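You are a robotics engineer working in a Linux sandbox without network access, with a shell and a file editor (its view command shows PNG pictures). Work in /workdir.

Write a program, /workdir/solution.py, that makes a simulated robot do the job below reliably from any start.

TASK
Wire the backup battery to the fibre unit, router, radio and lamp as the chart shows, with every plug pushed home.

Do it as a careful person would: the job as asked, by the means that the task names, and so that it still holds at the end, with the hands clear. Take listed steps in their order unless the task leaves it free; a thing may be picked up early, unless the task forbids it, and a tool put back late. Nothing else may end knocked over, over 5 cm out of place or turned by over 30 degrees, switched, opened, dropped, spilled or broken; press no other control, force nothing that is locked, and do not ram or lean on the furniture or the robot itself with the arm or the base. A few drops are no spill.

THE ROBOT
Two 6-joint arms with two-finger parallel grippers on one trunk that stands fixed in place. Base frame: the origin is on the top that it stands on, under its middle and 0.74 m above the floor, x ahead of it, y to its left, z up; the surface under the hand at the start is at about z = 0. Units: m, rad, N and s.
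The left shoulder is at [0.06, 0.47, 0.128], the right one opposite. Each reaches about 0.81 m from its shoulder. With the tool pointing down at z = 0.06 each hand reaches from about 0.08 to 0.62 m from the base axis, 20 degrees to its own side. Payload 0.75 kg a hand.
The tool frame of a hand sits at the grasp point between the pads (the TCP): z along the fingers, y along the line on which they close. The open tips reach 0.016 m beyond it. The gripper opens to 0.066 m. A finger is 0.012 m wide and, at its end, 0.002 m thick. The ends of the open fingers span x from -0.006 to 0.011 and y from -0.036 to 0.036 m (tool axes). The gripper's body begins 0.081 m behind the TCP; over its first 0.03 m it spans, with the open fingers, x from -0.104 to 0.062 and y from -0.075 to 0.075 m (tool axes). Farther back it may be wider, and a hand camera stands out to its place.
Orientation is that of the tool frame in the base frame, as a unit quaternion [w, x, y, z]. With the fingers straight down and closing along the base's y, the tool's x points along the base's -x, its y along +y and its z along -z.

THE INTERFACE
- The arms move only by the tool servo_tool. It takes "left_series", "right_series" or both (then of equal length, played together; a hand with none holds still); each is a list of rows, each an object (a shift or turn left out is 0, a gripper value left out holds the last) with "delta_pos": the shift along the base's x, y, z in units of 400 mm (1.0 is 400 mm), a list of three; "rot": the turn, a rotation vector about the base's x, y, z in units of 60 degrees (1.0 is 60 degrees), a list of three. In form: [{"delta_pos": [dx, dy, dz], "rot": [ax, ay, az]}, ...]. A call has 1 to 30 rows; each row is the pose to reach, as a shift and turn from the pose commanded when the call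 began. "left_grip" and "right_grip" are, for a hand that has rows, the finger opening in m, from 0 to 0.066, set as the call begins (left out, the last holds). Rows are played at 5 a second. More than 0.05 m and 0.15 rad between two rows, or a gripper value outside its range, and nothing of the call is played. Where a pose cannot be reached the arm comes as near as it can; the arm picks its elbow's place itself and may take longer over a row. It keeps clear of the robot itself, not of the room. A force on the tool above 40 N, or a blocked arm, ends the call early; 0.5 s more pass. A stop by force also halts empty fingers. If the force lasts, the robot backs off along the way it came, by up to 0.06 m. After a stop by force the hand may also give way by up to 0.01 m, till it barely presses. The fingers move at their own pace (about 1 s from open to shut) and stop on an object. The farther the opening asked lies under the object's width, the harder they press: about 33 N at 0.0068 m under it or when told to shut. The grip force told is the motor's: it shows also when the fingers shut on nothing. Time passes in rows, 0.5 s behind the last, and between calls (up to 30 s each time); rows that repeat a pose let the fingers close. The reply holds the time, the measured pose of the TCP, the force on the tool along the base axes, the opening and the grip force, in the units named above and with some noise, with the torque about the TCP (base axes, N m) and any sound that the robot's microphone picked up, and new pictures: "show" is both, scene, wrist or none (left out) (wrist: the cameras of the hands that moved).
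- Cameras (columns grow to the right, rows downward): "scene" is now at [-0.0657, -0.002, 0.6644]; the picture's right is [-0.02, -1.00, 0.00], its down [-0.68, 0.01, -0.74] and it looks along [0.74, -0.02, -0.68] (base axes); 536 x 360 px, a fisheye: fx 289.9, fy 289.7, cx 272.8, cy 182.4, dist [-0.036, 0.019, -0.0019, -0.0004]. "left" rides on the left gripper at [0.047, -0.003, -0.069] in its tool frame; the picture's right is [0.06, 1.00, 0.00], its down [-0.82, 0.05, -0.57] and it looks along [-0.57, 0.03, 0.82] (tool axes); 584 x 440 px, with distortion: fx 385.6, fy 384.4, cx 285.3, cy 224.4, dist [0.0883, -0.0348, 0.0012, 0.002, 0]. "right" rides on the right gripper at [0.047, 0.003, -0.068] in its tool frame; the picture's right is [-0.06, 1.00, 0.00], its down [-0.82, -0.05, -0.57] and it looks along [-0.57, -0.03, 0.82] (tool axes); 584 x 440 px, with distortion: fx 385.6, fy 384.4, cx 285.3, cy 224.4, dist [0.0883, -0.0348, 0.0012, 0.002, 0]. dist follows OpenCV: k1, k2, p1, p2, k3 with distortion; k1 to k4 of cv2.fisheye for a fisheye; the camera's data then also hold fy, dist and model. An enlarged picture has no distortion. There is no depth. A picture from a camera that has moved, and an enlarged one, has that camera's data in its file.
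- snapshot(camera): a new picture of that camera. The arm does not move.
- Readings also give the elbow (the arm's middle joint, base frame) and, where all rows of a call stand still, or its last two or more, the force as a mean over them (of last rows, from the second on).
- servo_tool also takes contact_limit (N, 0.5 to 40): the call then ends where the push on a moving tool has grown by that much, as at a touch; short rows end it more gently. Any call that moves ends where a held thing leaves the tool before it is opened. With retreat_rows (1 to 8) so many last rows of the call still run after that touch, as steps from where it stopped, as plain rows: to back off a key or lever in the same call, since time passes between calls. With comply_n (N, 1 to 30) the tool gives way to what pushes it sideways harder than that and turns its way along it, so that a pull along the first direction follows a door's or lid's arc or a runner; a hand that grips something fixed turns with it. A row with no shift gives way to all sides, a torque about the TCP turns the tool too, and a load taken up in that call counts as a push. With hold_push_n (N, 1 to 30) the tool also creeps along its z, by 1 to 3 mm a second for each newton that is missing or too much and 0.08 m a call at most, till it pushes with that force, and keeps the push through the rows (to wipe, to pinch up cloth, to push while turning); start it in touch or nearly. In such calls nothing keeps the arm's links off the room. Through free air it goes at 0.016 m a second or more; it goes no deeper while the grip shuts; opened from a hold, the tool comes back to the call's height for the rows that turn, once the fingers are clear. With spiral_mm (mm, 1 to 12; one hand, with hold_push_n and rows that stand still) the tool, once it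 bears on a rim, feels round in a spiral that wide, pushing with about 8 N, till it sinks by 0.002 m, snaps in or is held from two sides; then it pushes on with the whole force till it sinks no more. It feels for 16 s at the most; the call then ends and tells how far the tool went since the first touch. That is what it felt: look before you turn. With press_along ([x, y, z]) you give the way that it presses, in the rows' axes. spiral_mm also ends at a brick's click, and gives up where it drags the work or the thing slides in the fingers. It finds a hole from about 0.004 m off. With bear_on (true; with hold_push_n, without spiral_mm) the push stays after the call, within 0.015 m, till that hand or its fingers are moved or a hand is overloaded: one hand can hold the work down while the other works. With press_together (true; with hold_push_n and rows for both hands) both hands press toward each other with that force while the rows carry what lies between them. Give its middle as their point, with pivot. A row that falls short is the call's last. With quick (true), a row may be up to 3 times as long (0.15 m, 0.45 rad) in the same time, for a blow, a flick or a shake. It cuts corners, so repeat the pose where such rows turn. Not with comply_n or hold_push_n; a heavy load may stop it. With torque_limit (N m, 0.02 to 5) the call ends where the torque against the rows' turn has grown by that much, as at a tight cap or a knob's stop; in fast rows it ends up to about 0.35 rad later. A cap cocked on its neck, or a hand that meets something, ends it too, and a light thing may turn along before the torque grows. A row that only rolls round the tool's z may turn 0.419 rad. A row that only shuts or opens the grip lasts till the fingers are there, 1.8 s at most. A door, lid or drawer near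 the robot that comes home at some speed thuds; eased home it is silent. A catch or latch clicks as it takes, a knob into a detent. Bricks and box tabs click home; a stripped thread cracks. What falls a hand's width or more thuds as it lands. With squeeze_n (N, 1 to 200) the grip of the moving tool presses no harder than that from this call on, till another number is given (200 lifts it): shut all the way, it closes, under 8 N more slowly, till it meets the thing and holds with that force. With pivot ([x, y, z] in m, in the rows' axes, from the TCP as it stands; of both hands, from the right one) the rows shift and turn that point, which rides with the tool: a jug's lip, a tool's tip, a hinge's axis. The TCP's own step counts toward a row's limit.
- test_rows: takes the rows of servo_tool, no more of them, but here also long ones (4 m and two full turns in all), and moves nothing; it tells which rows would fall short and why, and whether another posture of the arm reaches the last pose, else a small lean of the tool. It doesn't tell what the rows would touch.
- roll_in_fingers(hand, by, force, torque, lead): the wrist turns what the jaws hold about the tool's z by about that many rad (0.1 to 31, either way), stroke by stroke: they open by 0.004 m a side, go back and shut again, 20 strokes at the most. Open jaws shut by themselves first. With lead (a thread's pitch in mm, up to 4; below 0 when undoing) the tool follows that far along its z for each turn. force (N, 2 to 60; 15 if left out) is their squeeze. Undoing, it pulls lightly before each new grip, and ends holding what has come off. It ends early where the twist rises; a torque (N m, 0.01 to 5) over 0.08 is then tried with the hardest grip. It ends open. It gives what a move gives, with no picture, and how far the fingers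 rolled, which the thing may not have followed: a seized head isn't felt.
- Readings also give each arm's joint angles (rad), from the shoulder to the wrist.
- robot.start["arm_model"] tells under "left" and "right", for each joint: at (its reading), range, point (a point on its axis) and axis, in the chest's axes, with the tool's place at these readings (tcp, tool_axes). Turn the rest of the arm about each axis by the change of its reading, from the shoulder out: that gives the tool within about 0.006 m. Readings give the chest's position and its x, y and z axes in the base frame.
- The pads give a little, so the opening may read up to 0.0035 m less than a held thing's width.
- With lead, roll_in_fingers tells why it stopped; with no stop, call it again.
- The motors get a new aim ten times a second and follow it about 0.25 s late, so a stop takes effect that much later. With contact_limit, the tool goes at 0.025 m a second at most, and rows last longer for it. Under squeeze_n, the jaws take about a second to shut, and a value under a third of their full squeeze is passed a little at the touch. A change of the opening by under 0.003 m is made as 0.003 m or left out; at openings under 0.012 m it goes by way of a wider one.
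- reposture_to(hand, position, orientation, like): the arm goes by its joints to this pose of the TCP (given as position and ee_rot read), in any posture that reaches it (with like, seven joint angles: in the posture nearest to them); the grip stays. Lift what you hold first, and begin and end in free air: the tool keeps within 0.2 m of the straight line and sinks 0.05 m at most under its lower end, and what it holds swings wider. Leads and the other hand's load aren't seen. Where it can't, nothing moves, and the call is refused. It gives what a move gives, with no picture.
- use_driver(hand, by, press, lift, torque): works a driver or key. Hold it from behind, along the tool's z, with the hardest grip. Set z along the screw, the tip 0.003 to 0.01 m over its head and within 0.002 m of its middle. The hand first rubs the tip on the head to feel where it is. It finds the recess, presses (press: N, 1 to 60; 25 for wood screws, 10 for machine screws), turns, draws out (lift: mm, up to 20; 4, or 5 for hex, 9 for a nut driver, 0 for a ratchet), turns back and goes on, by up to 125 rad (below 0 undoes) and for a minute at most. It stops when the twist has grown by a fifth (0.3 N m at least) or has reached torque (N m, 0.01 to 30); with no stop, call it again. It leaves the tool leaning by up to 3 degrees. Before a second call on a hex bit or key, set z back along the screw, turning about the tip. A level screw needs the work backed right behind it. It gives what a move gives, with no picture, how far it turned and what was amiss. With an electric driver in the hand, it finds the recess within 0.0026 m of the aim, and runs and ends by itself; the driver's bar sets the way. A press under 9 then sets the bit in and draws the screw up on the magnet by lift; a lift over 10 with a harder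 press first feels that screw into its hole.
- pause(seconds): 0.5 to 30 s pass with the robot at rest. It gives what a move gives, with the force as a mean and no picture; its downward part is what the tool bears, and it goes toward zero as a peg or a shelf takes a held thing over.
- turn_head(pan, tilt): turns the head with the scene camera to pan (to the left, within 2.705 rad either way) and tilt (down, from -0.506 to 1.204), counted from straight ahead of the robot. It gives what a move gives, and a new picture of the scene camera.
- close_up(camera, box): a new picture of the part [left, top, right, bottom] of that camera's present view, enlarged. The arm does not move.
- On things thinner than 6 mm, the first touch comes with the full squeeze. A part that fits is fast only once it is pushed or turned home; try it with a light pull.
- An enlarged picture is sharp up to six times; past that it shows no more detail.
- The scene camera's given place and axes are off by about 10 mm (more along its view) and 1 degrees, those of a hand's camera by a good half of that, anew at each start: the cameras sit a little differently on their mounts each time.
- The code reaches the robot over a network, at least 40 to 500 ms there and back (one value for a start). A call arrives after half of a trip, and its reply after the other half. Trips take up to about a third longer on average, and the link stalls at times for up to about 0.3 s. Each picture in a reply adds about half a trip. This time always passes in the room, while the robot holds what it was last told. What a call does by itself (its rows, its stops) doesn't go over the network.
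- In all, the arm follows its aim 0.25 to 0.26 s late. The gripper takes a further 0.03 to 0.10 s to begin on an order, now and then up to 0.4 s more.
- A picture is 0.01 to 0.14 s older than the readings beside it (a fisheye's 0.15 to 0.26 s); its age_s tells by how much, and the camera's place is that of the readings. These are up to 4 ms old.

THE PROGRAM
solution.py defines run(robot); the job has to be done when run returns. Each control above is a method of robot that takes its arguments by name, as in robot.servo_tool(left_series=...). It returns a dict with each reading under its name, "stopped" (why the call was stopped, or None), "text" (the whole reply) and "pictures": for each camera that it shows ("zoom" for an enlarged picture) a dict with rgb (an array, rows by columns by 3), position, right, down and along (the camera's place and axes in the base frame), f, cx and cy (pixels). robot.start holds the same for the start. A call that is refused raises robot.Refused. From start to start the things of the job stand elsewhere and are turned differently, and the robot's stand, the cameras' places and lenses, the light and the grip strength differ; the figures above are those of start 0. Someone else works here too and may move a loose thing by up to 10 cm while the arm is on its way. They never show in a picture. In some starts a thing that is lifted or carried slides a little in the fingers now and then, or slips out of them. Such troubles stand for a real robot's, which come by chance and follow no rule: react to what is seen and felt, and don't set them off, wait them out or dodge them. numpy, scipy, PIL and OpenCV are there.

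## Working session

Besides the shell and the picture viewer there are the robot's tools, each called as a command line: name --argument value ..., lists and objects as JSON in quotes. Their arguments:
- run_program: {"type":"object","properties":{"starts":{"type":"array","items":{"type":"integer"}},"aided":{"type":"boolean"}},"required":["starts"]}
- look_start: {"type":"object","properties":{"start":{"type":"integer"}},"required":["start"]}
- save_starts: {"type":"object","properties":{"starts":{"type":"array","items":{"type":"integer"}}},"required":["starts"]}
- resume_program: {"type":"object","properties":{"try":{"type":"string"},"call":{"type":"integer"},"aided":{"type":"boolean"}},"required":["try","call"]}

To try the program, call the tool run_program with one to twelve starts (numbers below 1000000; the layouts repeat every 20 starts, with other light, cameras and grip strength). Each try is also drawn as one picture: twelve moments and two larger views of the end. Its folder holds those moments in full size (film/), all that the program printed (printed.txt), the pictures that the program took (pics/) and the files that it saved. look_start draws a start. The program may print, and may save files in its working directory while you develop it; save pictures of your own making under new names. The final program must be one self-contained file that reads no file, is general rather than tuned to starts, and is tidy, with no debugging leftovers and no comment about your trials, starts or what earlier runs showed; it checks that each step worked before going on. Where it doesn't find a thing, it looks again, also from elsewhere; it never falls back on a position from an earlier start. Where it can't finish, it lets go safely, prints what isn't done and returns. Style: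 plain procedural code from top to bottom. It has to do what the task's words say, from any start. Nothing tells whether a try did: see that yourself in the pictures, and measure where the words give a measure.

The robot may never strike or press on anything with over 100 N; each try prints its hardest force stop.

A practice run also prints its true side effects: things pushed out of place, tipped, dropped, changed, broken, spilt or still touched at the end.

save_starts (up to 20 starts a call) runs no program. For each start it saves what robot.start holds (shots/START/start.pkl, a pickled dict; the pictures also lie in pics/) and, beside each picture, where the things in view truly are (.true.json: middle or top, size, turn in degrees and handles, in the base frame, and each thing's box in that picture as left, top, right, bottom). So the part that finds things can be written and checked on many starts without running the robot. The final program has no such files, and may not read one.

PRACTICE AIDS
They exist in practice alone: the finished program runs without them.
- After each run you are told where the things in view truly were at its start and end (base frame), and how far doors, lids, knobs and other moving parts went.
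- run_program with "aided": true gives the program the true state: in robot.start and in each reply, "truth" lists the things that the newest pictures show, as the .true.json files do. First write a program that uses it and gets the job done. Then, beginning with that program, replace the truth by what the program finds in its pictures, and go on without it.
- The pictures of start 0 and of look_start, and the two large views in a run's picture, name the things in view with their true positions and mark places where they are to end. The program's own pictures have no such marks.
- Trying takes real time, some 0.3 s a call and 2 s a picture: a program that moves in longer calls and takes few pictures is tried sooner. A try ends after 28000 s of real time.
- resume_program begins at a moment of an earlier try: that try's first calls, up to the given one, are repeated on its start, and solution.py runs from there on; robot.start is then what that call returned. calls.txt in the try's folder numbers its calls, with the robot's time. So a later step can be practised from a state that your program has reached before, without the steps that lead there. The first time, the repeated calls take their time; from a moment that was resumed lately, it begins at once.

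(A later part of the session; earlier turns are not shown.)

```bash
cd /workdir && ls && cat dev/b.sh && wc -l src/* && cat src/p8_push.py
```

```text
dev
pics
runs
shots
solution.py
src
src_028
src_031
src_032
src_033
src_035
src_042
src_043
src_044
src_045
src_052
src_058
src_066
src_067
src_076
start0
view
#!/bin/bash
cd /workdir; cat src/p*.py "${@/#/dev/}" > solution.py; python3 -c "exec(open('solution.py').read())" && (python3 -m pyflakes solution.py 2>/dev/null | head; true)
   26 src/p0_head.py
  205 src/p1_arm.py
   76 src/p2_cam.py
  184 src/p3_fit.py
   63 src/p4_room.py
  190 src/p5_table.py
  130 src/p6_board.py
  425 src/p7_pick.py
  237 src/p8_push.py
  257 src/p9_main.py
 1793 total
# ---------------------------------------------------------------- pushing a plug into its socket

# How far a socket may be from where it is thought to be: seen whole, and seen half hidden by the plug.
CLEAR_SPREAD = [0.003] * 3 + [0.03] * 3
HIDDEN_SPREAD = [0.00001, 0.002, 0.002] + [0.0002] * 3
# A plug looks home within the first gap. Within the second it may be, if it was heard to snap in or goes no farther.
HOME_GAP, DOUBTFUL_GAP = 0.0006, 0.0014
# The sideways force (N) that each push adds for every metre that the fingers are off the socket's axis, and its limit.
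STEERING, MOST_ASIDE = 1200.0, 5.0


def find_socket(job, hand, plug, socket, reach, spread):
    """Look at a socket past a plug, given in the tool's frame; gives the picture and the socket as seen in it, or None."""
    for parts in socket_shapes(socket.kind):
        view = close_up(job, hand, placed(box([0.0], *[(-0.011 - reach, 0.011 + reach)] * 2), socket.place, socket.axes))
        if view is None:
            raise Setback('the socket of the %s is out of view' % socket.name)
        covers = finger_covers(job, hand, view) + [placed(placed(corners, plug.place, plug.axes), *view.tool)
                                                   for corners in (plug_body(plug.kind), plug_tip(plug.kind))]
        if spread is CLEAR_SPREAD:
            fit = fit_socket(view, socket, parts, reach, covers)
        else:
            inwards, ray = socket.axes[:, 0], socket.place - view.place
            _, place = slide_shape(view, parts, socket.place, socket.axes, reach, 40, covers=covers)
            place = place - ray * ((place - socket.place) @ inwards) / (ray @ inwards)
            fit = fit_shape(view, parts, place, socket.axes, spread, 10, covers)
        if fit.share > (0.35 if len(parts) > 1 else 0.7):
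            return view, altered(socket, **vars(fit))
        trace(' retake', fit.share, len(parts))
    return view, None


def sight(job, hand, plug, socket, reach, spread):
    """The socket as seen past a plug, with how the plug stands to it; where the plug hides it, it is taken to have stayed."""
    view, seen = find_socket(job, hand, plug, socket, reach, spread)
    if not seen and spread is CLEAR_SPREAD:
        raise Setback('the socket of the %s is not in sight' % socket.name)
    seen = seen or altered(socket, share=0.0)
    pose, ray = (placed(plug.place, *view.tool), view.tool[1] @ plug.axes), unit(socket.place - view.place)
    seen.ray = ray @ seen.axes
    seen.miss = (placed([BODY / 2 + KINDS[plug.kind].length, 0, 0], *pose) - seen.place) @ seen.axes
    seen.slant = pose[1][:, 0] @ seen.axes
    # Once the tip is in the hole, the upper rim of the body tells how far it has yet to go.
    half = KINDS[plug.kind].body[1] / 2
    droop = seen.slant[2] * np.array([half, 0, 0.4 * KINDS[plug.kind].length])
    rim = (placed([BODY / 2, 0, half], *pose) - seen.place) @ seen.axes + droop
    seen.gap = (rim[2] - half) * seen.ray[0] / seen.ray[2] - rim[0] if seen.share else max(0.9 * DOUBTFUL_GAP, -rim[0] - 0.003)
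    trace(' sight', seen.share, 'miss', seen.miss * 1000, 'gap', seen.gap * 1000, np.degrees(turn_vector(seen.axes.T @ pose[1])), 'at', seen.place * 1000, np.degrees(turn_vector(seen.axes @ INWARDS)), 'F', job.reading[hand + '_contact_force'])
    return seen


def pose_before(job, hand, held, socket, gap):
    """The tool pose that puts the held plug's tip at a gap from the socket, leant about the tip if the arm needs it."""
    place, axes = tool_for(*plug_before(socket, gap), held)
    tip = placed(held.tip, place, axes)
    for _ in range(2):
        axes = lean_to_reach(job, hand, tip - axes @ held.tip, axes)
    return tip - axes @ held.tip, axes


def tip_from(job, hand, held, socket):
    """Where the readings put the held plug's tip, in the socket's axes."""
    return (placed(held.tip, *tool_pose(job, hand)) - socket.place) @ socket.axes


def press(job, hand, held, socket, push, aside=(0.0, 0.0)):
    """Aim the joints so that the tip, on the socket's axis, bears in and aside with these forces; gives whether it may."""
    place, axes = tool_for(*plug_before(socket, -tip_from(job, hand, held, socket)[0] - 0.0001 * min(push, 10)), held)
    joints = inverse(hand, place, axes)
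    jacobian, force = forward(hand, joints)[2], socket.axes @ np.r_[push, aside]
    job.way[hand] = joint_ways(jacobian, socket.axes[:, 0])
    torques = jacobian.T @ np.r_[force, np.cross(axes @ held.tip, force)]
    aim = joints + SAG + job.trim[hand] + FRICTION * job.way[hand] + torques / STIFFNESS
    try:
        play(job, hand, list(np.linspace(job.aim[hand], aim, 5)[1:]) + [aim])
    except Setback:
        if 'left the tool' in job.reading['stopped']:
            raise
        trace('press stopped', push, job.reading['stopped'][:70])
        return False
    return True


def check_hold(job, hand, held, socket):
    """Look at the held plug again, and make sure that it can be pushed home as it is held."""
    held, length = held_now(job, hand, held), KINDS[held.kind].length
    place, axes = tool_for(*plug_before(socket, -length), held)
    deep_enough = held.place[2] < (0.018 if held.kind == 'round' else 0.0195)
    tip_ahead = held.tip[0] < -length - 0.006
    leans_back = held.axes[2, 0] > np.sin(np.radians(6.5))
    if not (deep_enough and tip_ahead and leans_back and feasible(job, hand, place, axes, -0.01)):
        raise Setback('the %s plug sits badly in the fingers' % held.colour)
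    return held


def approach(job, hand, held, socket, deeper):
    """Bring the tip up to the hole in short steps, looking after each; gives the plug as held and the socket as seen."""
    behind, _, above = (job.mount[hand].place - held.tip) @ held.axes
    clear = np.clip(-0.014 * behind / above, 0.018, 0.045)
    travel(job, hand, *pose_before(job, hand, held, socket, clear + 0.012), heights=CARRY_HEIGHTS, pace=0.02)
    held = held_now(job, hand, held)
    seen = altered(socket, place=sight(job, hand, held, socket, 0.022, CLEAR_SPREAD).place)
    for gap, reach in ((clear + 0.006, 0.01), (clear, 0.005)):
        nudge(job, hand, *pose_before(job, hand, held, seen, gap), pace=0.002, gain=0.8)
        seen = sight(job, hand, held, seen, reach, CLEAR_SPREAD)
    socket.place, socket.axes = seen.place, seen.axes
    held = check_hold(job, hand, held, seen)
    seen.place = seen.place + seen.axes @ seen.ray * deeper / seen.ray[0]
    for gap, gain in ((0.7 * clear, 0.6), (0.011, 0.5), (0.007, 0.35), (0.003, 0.3)):
        nudge(job, hand, *pose_before(job, hand, held, seen, gap), pace=0.001 if gap < 0.012 else 0.002, gain=gain)
        seen = sight(job, hand, held, seen, 0.004, HIDDEN_SPREAD)
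    move(job, hand, pose_before(job, hand, held, seen, -0.0015), pace=0.001)
    return held, seen


def settle_on_tip(seen):
    """A tip that is in the hole shows how far along the line of sight the socket truly is."""
    shift = seen.ray * seen.miss[2] / seen.ray[2]
    seen.place, seen.miss = seen.place + seen.axes @ shift, seen.miss - shift


def drive_in(job, hand, held, seen):
    """Push harder and harder, steering the plug straight; gives the socket as seen at the end."""
    now, length = held, KINDS[held.kind].length
    aside, was_home, allowed, job.snapped = np.zeros(2), False, True, False
    for push in range(5, 27, 3):
        now = held_now(job, hand, now)
        seen = sight(job, hand, now, seen, 0.003, HIDDEN_SPREAD)
        seen.inside = min(seen.miss[0], length - seen.gap) > 0.28 * length
        looks_home = seen.inside and seen.gap < (DOUBTFUL_GAP if job.snapped else HOME_GAP)
        seen.home = was_home and looks_home
        slid = (held.place - now.place) @ held.axes[:, 0]
        trace('drive', push - 3, aside, seen.inside, 'slid', slid * 1000)
        trace_state(job, held=held, seen=seen)
        if seen.home or slid > 0.002 or not allowed or push > 23:
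            break
        if seen.inside:
            settle_on_tip(seen)
        elif push > 14 or np.linalg.norm(seen.miss[1:]) > (0.003 if push == 5 else 0.0016):
            break
        was_home = looks_home
        grip_off = seen.miss[1:] - (BODY / 2 + length - PUSH_GRIP) * seen.slant[1:]
        aside = np.clip(aside - STEERING * grip_off * (not was_home), -MOST_ASIDE, MOST_ASIDE)
        allowed = press(job, hand, held, seen, push, aside)
    return seen


def insert(job, grip, held, socket):
    """Put the held plug into its socket, push it as far as the grip allows, and let go."""
    hand, deeper = grip.hand, SOCKETS[socket.name][2]
    held.axes = held.axes @ turn(X * np.radians(grip.lean))
    socket.axes = job.tilt[hand] @ job.board.axes @ INWARDS
    for _ in range(5):
        held, seen = approach(job, hand, held, socket, deeper)
        job.holding = 'plugged'
        socket.filled, socket.hand, socket.leeway = True, hand, HOME_GAP
        seen = drive_in(job, hand, held, seen)
        press(job, hand, held, seen, 0.0)
        if seen.home or job.snapped:
            socket.leeway = DOUBTFUL_GAP
        if seen.inside or job.snapped:
            return let_go(job, hand)
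        # The tip stood on the plate, which shows how far off the plate truly is.
        deeper += np.clip(seen.miss[0] - 0.0005, -0.0007, 0.0007)
        job.holding = 'loose'
        move(job, hand, pose_before(job, hand, held, seen, 0.015), pace=0.003)
    raise Setback('the %s plug does not find the hole of the %s' % (held.colour, socket.name))


def inspect(job, socket, height):
    """Look at a socket with the empty hand; gives it as seen, with the plug that sits in it, or None if none does."""
    hand, kind, colour = socket.hand, socket.kind, socket.colour
    grip = stances(job, socket, COLLAR_GRIP, LEANS, [hand])[0]
    place, axes = push_pose(job, socket, grip, -KINDS[kind].length, COLLAR_GRIP)
    travel(job, hand, place - axes[:, 2] * height, axes, grip=0.036, heights=CARRY_HEIGHTS)
    home, axes = plug_before(socket, 0.002 - KINDS[kind].length)
    view = close_up(job, hand, placed(box(*[(-0.026, 0.026)] * 2, [0.0]), home, axes))
    covers, plug = finger_covers(job, hand, view), SimpleNamespace(share=0.0)
    for cocked in (0 * Y, -0.15 * Y, 0.15 * Z, -0.15 * Z, 0.15 * Y):
        _, place = slide_shape(view, [(plug_body(kind), MIX[colour])], home, axes @ turn(cocked), 0.011, 40,
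                               np.linspace(-0.008, 0.008, 5), covers)
        fit = fit_plug(view, colour, kind, place, axes @ turn(cocked), [0.004] * 3 + [0.03, 0.07, 0.07], covers)
        plug = max(plug, fit, key=lambda candidate: candidate.share)
        if plug.share > 0.85:
            break
    plug.axes = rolled_like(plug.axes, axes)
    tip = (placed([BODY / 2 + KINDS[kind].length, 0, 0], plug.place, plug.axes) - socket.place) @ axes
    trace('inspect', socket.name, vars(grip), plug.share, tip * 1000, np.degrees(turn_vector(axes.T @ plug.axes)))
    if plug.share < 0.5 or np.abs(tip[1:]).max() > 0.01 or not has_colour(view, plug):
        return None
    seen = sight(job, hand, in_tool(view, plug), socket, 0.007, HIDDEN_SPREAD)
    if not seen.share:
        seen.place = seen.place + seen.axes @ (seen.miss - X * KINDS[kind].length)
    elif abs(seen.miss[1]) < 0.002 and abs(seen.miss[2]) < 0.004:
        settle_on_tip(seen)
    else:
        return None
    seen.plug, seen.grip = plug, grip
    return seen


def push_from_behind(job, seen):
    """Shut the fingers on the collar of a plug that is not yet home, and push on the back of its body."""
    hand, inwards = seen.hand, seen.axes[:, 0]
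    collar = placed(COLLAR_GRIP * X, seen.plug.place, seen.plug.axes)
    on_axis, way = (collar - seen.place) @ seen.axes * [1, 0, 1], collar - tool_pose(job, hand)[0]
    # The hand is tilted against its readings, so the way down to the collar is not quite the one that they give.
    seen.place = seen.place + job.tilt[hand].T @ way - way
    straight = altered(seen.plug, place=placed(on_axis - COLLAR_GRIP * X, seen.place, seen.axes), axes=seen.axes)
    place, axes = grip_pose(straight, altered(seen.grip, roll=seen.grip.lean), COLLAR_GRIP)
    place = place + axes[:, 2] * 0.004
    set_grip(job, hand, 0.03)
    move(job, hand, (place - inwards * 0.01 - axes[:, 2] * 0.015, axes), (place - inwards * 0.01, axes), pace=0.004)
    for short in (0.006, 0.003, 0.0, 0.0, 0.0, 0.0):
        nudge(job, hand, place - inwards * short, axes, pace=0.001, gain=0.5)
        if np.linalg.norm(tool_pose(job, hand)[0] - place) < 0.002:
            break
    straight.place = straight.place + axes[:, 1] * ((tool_pose(job, hand)[0] - place) @ axes[:, 1])
    held = in_tool(SimpleNamespace(tool=tool_pose(job, hand)), straight)
    job.holding, job.snapped = 'plugged', False
    set_grip(job, hand, 0.0)
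    trace('behind', opening(job, hand), (tool_pose(job, hand)[0] - place) @ seen.axes * 1000)
    trace_state(job, held=held, seen=seen)
    if not 0.004 < opening(job, hand) < 0.0085:
        raise Setback('the fingers missed the collar of the %s plug' % held.colour)
    # Under load the hand drifts towards its shoulder, which would wedge the plug askew.
    outwards, aside = 2.5 * unit(wrist_offset(hand, place, axes)) @ seen.axes[:, 1:] * [1, 0], np.zeros(2)
    for push in (6, 9, 12, 14, 17, 20, 23, 26):
        trace(' behind', push, tip_from(job, hand, held, seen) * 1000, aside, job.reading[hand + '_contact_force'])
        aside = np.clip(aside - STEERING * tip_from(job, hand, held, seen)[1:] * [0.7, 0.3], -MOST_ASIDE, MOST_ASIDE)
        if not press(job, hand, held, seen, push, outwards + aside):
            break
    trace(' behind end', tip_from(job, hand, held, seen) * 1000, job.reading[hand + '_contact_force'])
    press(job, hand, held, seen, 0.0)
    let_go(job, hand, 0.026)
```

```bash
cd /workdir && cat src/p9_main.py
```

```text
# ---------------------------------------------------------------- reading the chart

# The chart's colours, as parts of its paper's white. Each row has a port, a lead's stripe and a device's label.
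STRIPES = {'yellow': (0.97, 0.83, 0.2), 'blue': (0.22, 0.38, 0.8), 'white': (1.02, 1.02, 1.05), 'orange': (1.0, 0.52, 0.2)}
LABELS = {'fibre unit': (1.02, 1.02, 1.05), 'router': (0.18, 0.18, 0.2), 'radio': (0.85, 0.24, 0.22), 'lamp': (0.22, 0.55, 0.38)}
PORT_COLUMN = (0.47, 0.5, 0.55)


def best_order(rows):
    """For each cell, the best sum that gives each row one name of its own, and the number of that order."""
    sums = np.array([sum(rows[name][row] for row, name in enumerate(order)) for order in permutations(rows)])
    return sums.max(0), sums.argmax(0)


def match_chart(job, view):
    """Lay four rows over the chart, at all places and slants; gives the best match and its rows."""
    best = (0.0, None)
    for slant in np.linspace(-0.12, 0.12, 7):
        across, height = np.meshgrid(np.arange(-0.2, 0.22, 0.004), np.arange(0.44, 0.08, -0.001))
        height = height + slant * across
        points = np.stack([-0.19 - 0.36 * (height - 0.26), across, height], -1)
        rgb = sample(view.smooth, project(view, placed(points, job.board.place, job.board.axes)))
        rgb = rgb / np.percentile(rgb[110:250, 35:70], 70, axis=(0, 1))

        def rows(colour, size, aside, pitch):
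            likeness = cv2.blur(np.exp(-((rgb - colour) ** 2).sum(-1) / 0.08), size)
            return [np.roll(likeness, (-row * pitch, -aside), (0, 1))[30:170, 25:80] for row in range(4)]

        for pitch in range(39, 49):
            leads, lead_order = best_order({name: rows(colour, (20, 3), 0, pitch) for name, colour in STRIPES.items()})
            devices, device_order = best_order({name: rows(colour, (6, 24), 25, pitch) for name, colour in LABELS.items()})
            total = (leads + devices + sum(rows(PORT_COLUMN, (5, 40), -24, pitch))) / 12
            cell = np.unravel_index(total.argmax(), total.shape)
            if total[cell] > best[0]:
                best = (total[cell], list(zip(PORTS, list(permutations(STRIPES))[lead_order[cell]],
                                              list(permutations(LABELS))[device_order[cell]])))
    return best


def read_chart(job):
    """Gives the chart's rows: port, colour of the lead and device."""
    middle = placed([-0.19, 0.01, 0.26], job.board.place, job.board.axes)
    for hand, across in (('left', 0.30), ('right', 0.30), ('left', 0.24), ('right', 0.24)):
        travel(job, hand, *aim_camera(job, hand, np.array([0.49, across * SIDE[hand], 0.25]), middle, 40 * SIDE[hand]),
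               grip=0.066, heights=(0.2,))
        score, rows = match_chart(job, snapshot(job, hand))
        trace('chart', score, rows)
        if score > 0.55:
            return rows
    raise Setback('the chart cannot be read')


# ---------------------------------------------------------------- the job

# How far to the side each device's plug is laid at first.
DRAWS = {'router': 0.42, 'fibre unit': 0.5, 'radio': 0.42, 'lamp': 0.5}


def recover(job):
    """After a setback, lay down or leave what the hand holds, and draw the hand back."""
    hand = job.busy
    for _ in range(3) if hand else ():
        try:
            place, axes = tool_pose(job, hand)
            if job.holding == 'loose' and opening(job, hand) > 0.002:
                clear = place + X * max(0.0, job.board.place[0] + 0.1 - place[0])
                move(job, hand, (clear, axes), (np.r_[clear[:2], min(place[2], 0.022)], axes), pace=0.008)
            elif job.holding == 'plugged':
                move(job, hand, (place, axes))
            return let_go(job, hand, max(0.032, opening(job, hand)))
        except (Setback, job.robot.Refused):
            job.holding = None
            if tool_pose(job, hand)[0][2] > 0.06:
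                with suppress(job.robot.Refused):
                    renew_command(job, hand)


def attempt(job, step, *arguments, tries):
    """Try a step till it says that it is done; gives whether it is."""
    job.glimpsed, job.setbacks = None, 0
    for _ in range(tries):
        try:
            if step(job, *arguments):
                return True
        except (Setback, job.robot.Refused) as setback:
            print('Setback:', setback)
            trace('SETBACK', setback)
            job.setbacks += 1
            recover(job)
            if isinstance(setback, Lost):
                break
    return False


def lay_ready(job, plug, socket):
    """Lay a plug down before its socket, so that the hand that is to push it in can take it."""
    side = SIDE[socket.stances[0].hand]
    shoulder, wanted = SHOULDER * [1, side, 0], socket.place + 0.11 * X
    if side * plug.place[1] < 0:
        # It lies on the other hand's side, and changes hands in the middle.
        wanted[1] = side * min(side * wanted[1], 0.08)
    spots = free_spots(job, plug, wanted)
    good = [cell for cell in spots if all(pushing_grip(job, lying(plug.kind, cell + 0.03 * unit(cell - shoulder), turned), socket, 0.012)
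                                          for turned in (180, 180 + 22 * side))]
    nearer = sorted(spots[::3], key=lambda cell: np.linalg.norm(cell - shoulder))
    # The lead swings the plug round as it is let go, so the swing that was seen last time is allowed for.
    if socket.laid:
        socket.swing = np.clip(wrap(bearing_of(plug.axes) - bearing_of(socket.laid.axes)), -60, 60)
    bearing = 180 + (35, 50, 20)[socket.lays % 3] * side - socket.swing
    socket.lays += 1
    socket.laid = shift_plug(job, plug, socket, good + nearer, wrap(bearing - bearing_of(plug.axes)))
    socket.tried = False


def draw_aside(job, device):
    """Draw a lead by its device end to that side of the table, which brings its other end clear of the far side's leads."""
    side, port = np.sign(device.across), job.sockets[device.mate]
    far = [0.2, 0.6 * side, 0.125] if SIDE[port.stances[0].hand] == side else [0.2, 0.54 * side, 0.085]
    plug = find_plug(job, device)
    if device.kind == port.kind and side * plug.place[1] < 0 and side * plug.axes[1, 0] < -0.5:
        raise Lost('only one %s plug is in sight' % device.colour)
    device.lies = plug.place[1]
    if side * plug.place[1] < 0:
        lay_ready(job, plug, device)
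        return False
    spots = free_spots(job, plug, placed([0.09, DRAWS[device.name] * side, 0], job.board.place, job.board.axes))
    port.lies = job.board.place[1] + 0.1 * side
    return shift_plug(job, plug, device, spots, wrap(180 + 10 * side - bearing_of(plug.axes)),
                      placed(far, job.board.place, job.board.axes))


def far_stretch(job, colour, anywhere):
    """A lead's last stretch before it runs over the table's edge; else None, or if any will do, its outermost stretch."""
    best = (0.0 if anywhere else 0.5, None)
    for across in job.board.place[1] + np.arange(-0.48, 0.5, 0.16):
        _, table = look_down(job, across)
        ahead, aside, _ = np.moveaxis((table.cells - job.board.place) @ job.board.axes, -1, 0)
        outside = np.maximum(ahead - TABLE_FRONT, np.abs(aside) - TABLE_SIDE + 0.04)
        own = table.colours == COLOURS.index(colour)
        pieces = cv2.connectedComponents(cv2.dilate(own.astype(np.uint8), np.ones((7, 7))))[1] * own
        on_table = own & (outside < 0) & (ahead > 0.06)
        lead = on_table & (np.bincount(pieces[on_table], minlength=pieces.max() + 1)[pieces] > 100)
        hangs = np.isin(pieces, pieces[own & (outside > 0.025)])
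        room = cv2.distanceTransform((own | (table.colours < 0)).astype(np.uint8), cv2.DIST_L2, 3) / 1000
        worth = lead * (np.minimum(room, 0.016) + np.where(hangs, 1 + 0.3 * outside, 0.1 * np.hypot(ahead, aside)))
        if worth.max() > best[0]:
            place = table.cells.reshape(-1, 3)[worth.argmax()]
            best = (worth.max(), altered(stretch_of(table, lead, lying('round', place, 180), place, 0.012), colour=colour))
    return best[1]


def fish_in(job, device, anywhere):
    """Pinch a lead and draw it in, to bring a plug up over the table's edge or out of hiding; gives whether it could."""
    stretch = far_stretch(job, device.colour, anywhere)
    if not stretch:
        return False
    anchor, across = device if device.filled else job.sockets[device.mate], stretch.place[1]
    wanted, height = anchor.place + 0.09 * X, 0.15
    if not anchor.filled:
        # A loose lead slides back unless all of it has come up over the edge.
        wanted[1], height = across + np.copysign(0.35, across * (0.2 - abs(across))), 0.42
    take, laid, put = plan_shift(job, stretch, list(product(HANDS, (0, 180))), free_spots(job, stretch, wanted), 0)
    table = hover(job, stretch, take)
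    stretch = stretch_of(table, table.colours == COLOURS.index(device.colour), stretch, stretch.place, 0.025)
    carry_cord(job, stretch, take, laid, put, -0.004, [np.array([wanted[0], across, height])])
    return True


def haul_in(job, device):
    """Pull a lead by its other end, since its device end is hidden or out of reach."""
    port = job.sockets[device.mate]
    port.lies = device.lies - 0.45 * np.sign(device.across)
    plug = find_plug(job, port)
    return shift_plug(job, plug, port, free_spots(job, plug, plug.place + 0.14 * plug.axes[:, 0]), 0)


def connect(job, socket):
    """Take the next step towards a plug that is home in this socket; gives whether it is seen to be."""
    trace('== connect', socket.name, job.reading['time_s'])
    trace_state(job)
    seen = socket.hand and (inspect(job, socket, 0.025) or inspect(job, socket, 0.037))
    socket.filled = bool(seen)
    if seen and seen.gap < socket.leeway:
        return True
    job.changes += 1
    if seen:
        push_from_behind(job, seen)
        if job.snapped:
            socket.leeway = DOUBTFUL_GAP
        elif seen.gap < DOUBTFUL_GAP:
            socket.leeway = min(socket.leeway + HOME_GAP / 3, DOUBTFUL_GAP)
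        return False
    plug, mate = find_plug(job, socket), job.sockets[socket.mate]
    if socket.name in PORTS and socket.kind == mate.kind and not mate.filled and abs(plug.place[1] - mate.lies) < 0.06:
        raise Lost('only one %s plug is in sight' % socket.colour)
    # Where the last try went wrong from the place where the plug lay, it is first laid elsewhere.
    level = lying(plug.kind, plug.place, bearing_of(plug.axes))
    grip = None if socket.tried or on_edge(plug) else pushing_grip(job, level, socket, 0.008)
    socket.lies = plug.place[1]
    if grip:
        socket.tried = True
        held = held_now(job, grip.hand, pick_up(job, plug, grip, [PUSH_GRIP], firmly=True))
        socket.lies, socket.laid = socket.place[1], None
        insert(job, grip, held, socket)
    else:
        lay_ready(job, plug, socket)
    return False


def survey(job):
    """Learn the cameras, find the sockets and give each its lead from the chart."""
    calibrate_cameras(job)
    find_board(job)
    find_sockets(job)
    for port, colour, device in read_chart(job):
        for socket, mate in ((job.sockets[port], device), (job.sockets[device], port)):
            vars(socket).update(colour=colour, mate=mate, hand=None, tried=False, leeway=HOME_GAP, lays=0, laid=None, swing=0.0,
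                                slants=[1, -1])
            socket.lies = job.board.place[1] + (0.3 * np.sign(socket.across) if mate == port else 0.0)
            socket.stances = stances(job, socket, PUSH_GRIP, LEANS if socket.kind == 'round' else [0])
            trace(socket.name, colour, [(grip.hand, grip.pitch, grip.lean) for grip in socket.stances])
    return True


def wire(job, device):
    """Take one lead to its port and its device; gives whether both plugs are seen to be home."""
    port = job.sockets[device.mate]
    for _ in range(0 if port.filled or device.filled else 3):
        if attempt(job, draw_aside, device, tries=3):
            break
        if not attempt(job, fish_in, device, False, tries=1):
            attempt(job, haul_in, device, tries=2)
    for _ in range(3):
        port_home = attempt(job, connect, port, tries=10)
        if attempt(job, connect, device, tries=10) and (port_home or attempt(job, connect, port, tries=10)):
            return True
        if not attempt(job, fish_in, device, not (port.hand and device.hand), tries=1):
            break
    return False


def run(robot):
    job = new_job(robot)
    for hand in HANDS:
        take_command(job, hand, *park_pose(hand))
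    undone = list(DRAWS)
    if attempt(job, survey, tries=2):
        trace_state(job)
        # Handling one lead can loosen another, so the last round is one in which nothing had to be touched.
        for _ in range(5):
            job.changes = 0
            undone = [name for name in DRAWS if not wire(job, job.sockets[name])]
            if not job.changes:
                break
    for hand in HANDS:
        attempt(job, park, hand, tries=1)
    print('Not done: the leads to the ' + ', the '.join(undone) if undone else 'All eight plugs are home.')
```

```bash
cd /workdir && cat src/p0_head.py src/p1_arm.py src/p2_cam.py
```

```text
"""Wire the backup battery to the four devices as the chart shows."""
from contextlib import suppress
from itertools import permutations, product
from types import SimpleNamespace

import cv2
import numpy as np
from scipy.spatial.transform import Rotation

HANDS = ('left', 'right')
SIDE = {'left': 1, 'right': -1}
X, Y, Z = np.eye(3)


class Setback(Exception):
    """A step did not work; the job takes a new look and tries again."""


class Lost(Setback):
    """A plug is nowhere to be seen; the job goes on with the others and comes back to it."""


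def altered(thing, **changes):
    return SimpleNamespace(**{**vars(thing), **changes})


# ---------------------------------------------------------------- the arms

SHOULDER = np.array([0.06, 0.47, 0.128])
UPPER_ARM = np.array([0.05955, 0.0, 0.3])
FOREARM = 0.3
WRIST_TO_TCP = 0.1993
REACH = 0.599
ARM_RADIUS = 0.031
AERIAL_TIP = np.array([-0.046, 0.229, 0.23])
JOINT_RANGE = np.array([[-3.054, -1.815, 0.035, -3.054, -1.832, -3.054],
                        [3.054, 1.221, 3.106, 3.054, 2.199, 3.054]])
TOOL_ON_WRIST = np.array([[0.0, 0, 1], [0, 1, 0], [-1, 0, 0]])
# A joint rests short of its aim by its sag, and by its friction on the side it came from (rad).
SAG = np.array([0.0, -0.019, -0.007, 0.001, 0.0, 0.0])
FRICTION = np.array([0.002, 0.015, 0.007, 0.003, 0.003, 0.002])
STIFFNESS = np.array([60.0, 135.0, 120.0, 58.0, 58.0, 10.0])


def turn(vector):
    return Rotation.from_rotvec(vector).as_matrix()


def turn_vector(matrix):
    return Rotation.from_matrix(matrix).as_rotvec()


def unit(vector):
    return vector / np.linalg.norm(vector)


def heading(degrees):
    return np.array([np.cos(np.radians(degrees)), np.sin(np.radians(degrees)), 0.0])


def wrap(degrees):
    return (degrees + 180) % 360 - 180


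def hand_axes(yaw, pitch=0.0, roll=0.0):
    """Fingers down, camera side towards yaw, the wrist leant that way by pitch; roll is about the level x."""
    return Rotation.from_euler('ZXY', [yaw, roll, pitch], degrees=True).as_matrix() * [1, -1, -1]


def forward(hand, joints):
    """Place and axes of the tool, and its Jacobian."""
    side = SIDE[hand]
    pivots = np.array([[0, 0, -side], Y, Y, [-side, 0, 0], Y, [-side, 0, 0]], float)
    links = [SHOULDER * [1, side, 1], 0 * X, UPPER_ARM, FOREARM * X, 0 * X, 0 * X]
    place, axes, points, lines = np.zeros(3), np.eye(3), [], []
    for pivot, link, angle in zip(pivots, links, joints - [0, 0, np.pi / 2, 0, 0, 0]):
        place = place + axes @ link
        points.append(place)
        lines.append(axes @ pivot)
        axes = axes @ turn(pivot * angle)
    place = place + axes[:, 0] * WRIST_TO_TCP
    return place, axes @ TOOL_ON_WRIST, np.vstack([np.cross(lines, place - points).T, np.transpose(lines)])


def wrist_offset(hand, place, axes):
    return place - axes[:, 2] * WRIST_TO_TCP - SHOULDER * [1, SIDE[hand], 1]


def inverse(hand, place, axes):
    side = SIDE[hand]
    wrist = wrist_offset(hand, place, axes)
    upper, bend = np.linalg.norm(UPPER_ARM), np.arctan2(UPPER_ARM[0], UPPER_ARM[2])
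    span = min(np.linalg.norm(wrist), upper + FOREARM - 1e-4)
    bearing = np.arctan2(wrist[1], wrist[0])
    rise = np.arctan2(wrist[2], np.hypot(wrist[0], wrist[1]))
    shoulder = np.pi / 2 - rise - bend - np.arccos((upper ** 2 + span ** 2 - FOREARM ** 2) / (2 * upper * span))
    elbow = np.pi + bend - np.arccos((upper ** 2 + FOREARM ** 2 - span ** 2) / (2 * upper * FOREARM))
    rest = turn(Y * (np.pi / 2 - shoulder - elbow)) @ turn(-Z * bearing) @ axes @ TOOL_ON_WRIST.T
    return np.array([-side * bearing, shoulder, elbow, -side * np.arctan2(rest[1, 0], -rest[2, 0]),
                     np.arccos(np.clip(rest[0, 0], -1, 1)), -side * np.arctan2(rest[0, 1], rest[0, 2])])


def reachable(hand, place, axes, slack=0.0, joint_slack=0.04):
    if np.linalg.norm(wrist_offset(hand, place, axes)) > REACH - slack:
        return False
    joints = inverse(hand, place, axes)
    return bool(np.all(joints > JOINT_RANGE[0] + joint_slack) and np.all(joints < JOINT_RANGE[1] - joint_slack))


def arm_points(job, hand, place, axes):
    """Points along both sides of the arm, in the board's frame, with the known error of the readings taken out."""
    axes = job.tilt[hand].T @ axes
    joints = inverse(hand, place, axes)
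    shoulder, wrist = SHOULDER * [1, SIDE[hand], 1], place - axes[:, 2] * WRIST_TO_TCP
    elbow = shoulder + turn(-Z * SIDE[hand] * joints[0]) @ turn(Y * joints[1]) @ UPPER_ARM
    middle = np.r_[np.linspace(shoulder, elbow, 10), np.linspace(elbow, wrist, 30), np.linspace(wrist, place, 6)[1:3]]
    aside = np.outer(np.r_[np.full(10, 0.028), np.linspace(0.028, 0.006, 32)], unit(np.cross(Z, wrist - shoulder)))
    return (np.r_[middle + aside, middle, middle - aside] - job.board.place) @ job.board.axes


def lean_to_reach(job, hand, place, axes):
    """The axes, leant towards the shoulder as far as it takes to reach the place, with the forearm over the aerial."""
    for _ in range(120):
        wrist = wrist_offset(hand, place, axes)
        over_aerial = np.linalg.norm(arm_points(job, hand, place, axes) - AERIAL_TIP, axis=1).min()
        if np.linalg.norm(wrist) <= REACH and over_aerial > ARM_RADIUS + 0.0005:
            break
        axes = turn(0.005 * unit(np.cross(axes[:, 2], wrist))) @ axes
    return axes


def joints_now(job, hand):
    """The joint readings, which are coarse, refined by the reading of the tool's place."""
    joints = np.delete(job.reading[hand + '_joint angles'], 2)
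    place, _, jacobian = forward(hand, joints)
    return joints + np.linalg.pinv(jacobian[:3]) @ (job.reading[hand + '_position'] - place)


def tool_pose(job, hand):
    return forward(hand, joints_now(job, hand))[:2]


def opening(job, hand):
    return job.reading[hand + '_opening']


def take_command(job, hand, place, axes):
    """Go to a pose by the joints, after which the commanded pose is known exactly."""
    x, y, z, w = Rotation.from_matrix(axes).as_quat()
    joints = inverse(hand, place, axes)
    job.reading = job.robot.reposture_to(hand=hand, position=place.tolist(), orientation=[w, x, y, z],
                                         like=np.insert(joints, 2, 0.0).tolist())
    job.aim[hand] = joints


def renew_command(job, hand):
    """A stop leaves the commanded pose a little unsure; in free air it is made known again."""
    place, axes, _ = forward(hand, job.aim[hand])
    take_command(job, hand, place, lean_to_reach(job, hand, place, axes))


def listen(job, reply):
    """Note the snap that a plug makes as it goes home."""
    job.snapped = job.snapped or 'snap' in str(reply.get('heard'))


def play(job, hand, aims, grip=None):
    """Command these joint angles one after the other, in rows short enough for the servo."""
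    path = [job.aim[hand]]
    for aim in np.clip(aims, JOINT_RANGE[0] + 0.005, JOINT_RANGE[1] - 0.005):
        (place, axes, _), (last_place, last_axes, _) = forward(hand, aim), forward(hand, path[-1])
        length = max(np.linalg.norm(place - last_place) / 0.04, np.linalg.norm(turn_vector(axes @ last_axes.T)) / 0.13,
                     np.abs(aim - path[-1]).max() / 0.25)
        path += list(np.linspace(path[-1], aim, int(length) + 2)[1:])
    for first in range(1, len(path), 22):
        start, start_axes, _ = forward(hand, job.aim[hand])
        rows = []
        for aim in path[first:first + 22]:
            place, axes, _ = forward(hand, aim)
            rows.append({'delta_pos': ((place - start) / 0.4).tolist(),
                         'rot': (turn_vector(axes @ start_axes.T) / (np.pi / 3)).tolist()})
        order = {hand + '_series': rows}
        if grip is not None and first == 1:
            order[hand + '_grip'] = float(grip)
        job.reading = job.robot.servo_tool(**order)
        job.aim[hand] = aim
        listen(job, job.reading)
        trace_servo(job, hand)
        if job.reading['stopped']:
            job.aim[hand] = joints_now(job, hand) + SAG
            raise Setback('the %s arm stopped: %s' % (hand, job.reading['stopped']))
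        if np.abs(joints_now(job, hand) - aim).max() > 0.4:
            job.aim[hand] = joints_now(job, hand)
            raise Setback('the %s arm does not follow' % hand)


def joint_path(job, hand, poses, pace):
    """Joint angles along straight lines from where the tool is through the poses."""
    path = [joints_now(job, hand)]
    for place, axes in poses:
        begin, end = path[-1], inverse(hand, place, lean_to_reach(job, hand, place, axes))
        start = forward(hand, begin)[0]
        count = int(max(np.linalg.norm(place - start) / pace, np.abs(end - begin)[3:].max() / 0.12)) + 1
        for share in np.arange(1, count + 1) / count:
            blend = begin + share * (end - begin)
            between = start + share * (place - start)
            joints = inverse(hand, between, lean_to_reach(job, hand, between, forward(hand, blend)[1]))
            path.append(joints if np.abs(joints - blend).max() < 1.0 else blend)


def move(job, hand, *poses, pace=0.03, grip=None):
    """Take the tool through the poses, making up for sag and friction; gives how far each joint fell short."""
    path, aims = joint_path(job, hand, poses, pace), []
    for joints, step in zip(path[1:], np.diff(path, axis=0)):
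        job.way[hand] = np.where(np.abs(step) > 0.001, np.sign(step), job.way[hand])
        aims.append(joints + SAG + FRICTION * job.way[hand] + job.trim[hand])
    play(job, hand, aims + aims[-1:] * 2, grip)
    return path[-1] - joints_now(job, hand)


def nudge(job, hand, place, axes, pace=0.012, gain=0.6):
    """A short move in free air, from whose shortfall the next one learns."""
    short = move(job, hand, (place, axes), pace=pace)
    job.trim[hand] = np.clip(job.trim[hand] + gain * short, -0.03, 0.03)


def set_grip(job, hand, width):
    play(job, hand, [job.aim[hand]] * 5, width)


# ---------------------------------------------------------------- the hand cameras

def camera_of(job, hand, picture):
    """A picture with its lens, and its place corrected by what the fingertips showed."""
    tool, mount = tool_pose(job, hand), job.mount[hand]
    return SimpleNamespace(
        rgb=np.ascontiguousarray(picture['rgb']), smooth=cv2.GaussianBlur(picture['rgb'].astype(np.float32), (0, 0), 1.0),
        tool=tool, place=placed(mount.place + mount.error, *tool), axes=tool[1] @ mount.axes,
        focal=np.array([picture['f'], picture.get('fy', picture['f'])]),
        centre=np.array([picture['cx'], picture['cy']]), bend=picture.get('dist'))


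def project(view, points):
    local = (np.asarray(points) - view.place) @ view.axes
    flat = local[..., :2] / np.maximum(local[..., 2:], 1e-3)
    if view.bend is not None:
        k1, k2, p1, p2, k3 = view.bend
        x, y = flat[..., 0], flat[..., 1]
        square = np.minimum(x * x + y * y, 1.5)
        gain = 1 + square * (k1 + square * (k2 + square * k3))
        flat = np.stack([x * gain + 2 * p1 * x * y + p2 * (square + 2 * x * x),
                         y * gain + 2 * p2 * x * y + p1 * (square + 2 * y * y)], -1)
    return flat * view.focal + view.centre


def sample(image, pixels):
    pixels = np.asarray(pixels, np.float32)
    return cv2.remap(image, pixels[..., 0], pixels[..., 1], cv2.INTER_LINEAR, borderMode=cv2.BORDER_REPLICATE)


def snapshot(job, hand):
    return camera_of(job, hand, job.robot.snapshot(camera=hand)['pictures'][hand])


def close_up(job, hand, points):
    """An enlarged picture that holds these points, or None where they are out of view."""
    whole = altered(job.lens[hand])
    place, axes = tool_pose(job, hand)
    whole.place, whole.axes = place + axes @ (job.mount[hand].place + job.mount[hand].error), axes @ job.mount[hand].axes
    size = np.array(whole.rgb.shape[1::-1], float)
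    pixels = project(whole, points)
    middle = (pixels.min(0) + pixels.max(0)) / 2
    if np.any(middle < 0) or np.any(middle > size):
        return None
    half = size / 2 * np.clip((np.ptp(pixels, axis=0) / size).max(), 0.18, 0.9)
    middle = np.clip(middle, half, size - half)
    box = np.clip(np.r_[middle - half, middle + half], 0, np.r_[size, size])
    reply = job.robot.close_up(camera=hand, box=box.tolist())
    listen(job, reply)
    return camera_of(job, hand, reply['pictures']['zoom'])


def aim_camera(job, hand, place, target, yaw=0.0):
    """The tool pose that puts the camera at a place, looking at a target."""
    mount = job.mount[hand]
    axes = hand_axes(yaw, -35)
    along, wanted = axes @ mount.axes[:, 2], unit(np.subtract(target, place))
    axes = turn(unit(np.cross(along, wanted)) * np.arccos(along @ wanted)) @ axes
    return place - axes @ mount.place, axes


def new_job(robot):
    job = SimpleNamespace(robot=robot, reading=robot.start, aim={}, way={}, trim={}, tilt={}, level={}, mount={}, lens={},
                          busy=None, holding=None, glimpsed=None, snapped=False, setbacks=0, changes=0, sockets={},
                          board=SimpleNamespace(place=0.33 * X, axes=np.eye(3)))
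    for hand in HANDS:
        picture = robot.start['pictures'][hand]
        place, axes = tool_pose(job, hand)
        left, _, right = np.linalg.svd(np.c_[picture['right'], picture['down'], picture['along']])
        job.mount[hand] = SimpleNamespace(place=axes.T @ (picture['position'] - place), axes=axes.T @ left @ right,
                                          error=np.zeros(3))
        job.lens[hand] = camera_of(job, hand, picture)
        job.way[hand], job.trim[hand], job.tilt[hand] = np.zeros(6), np.zeros(6), np.eye(3)
    return job
```

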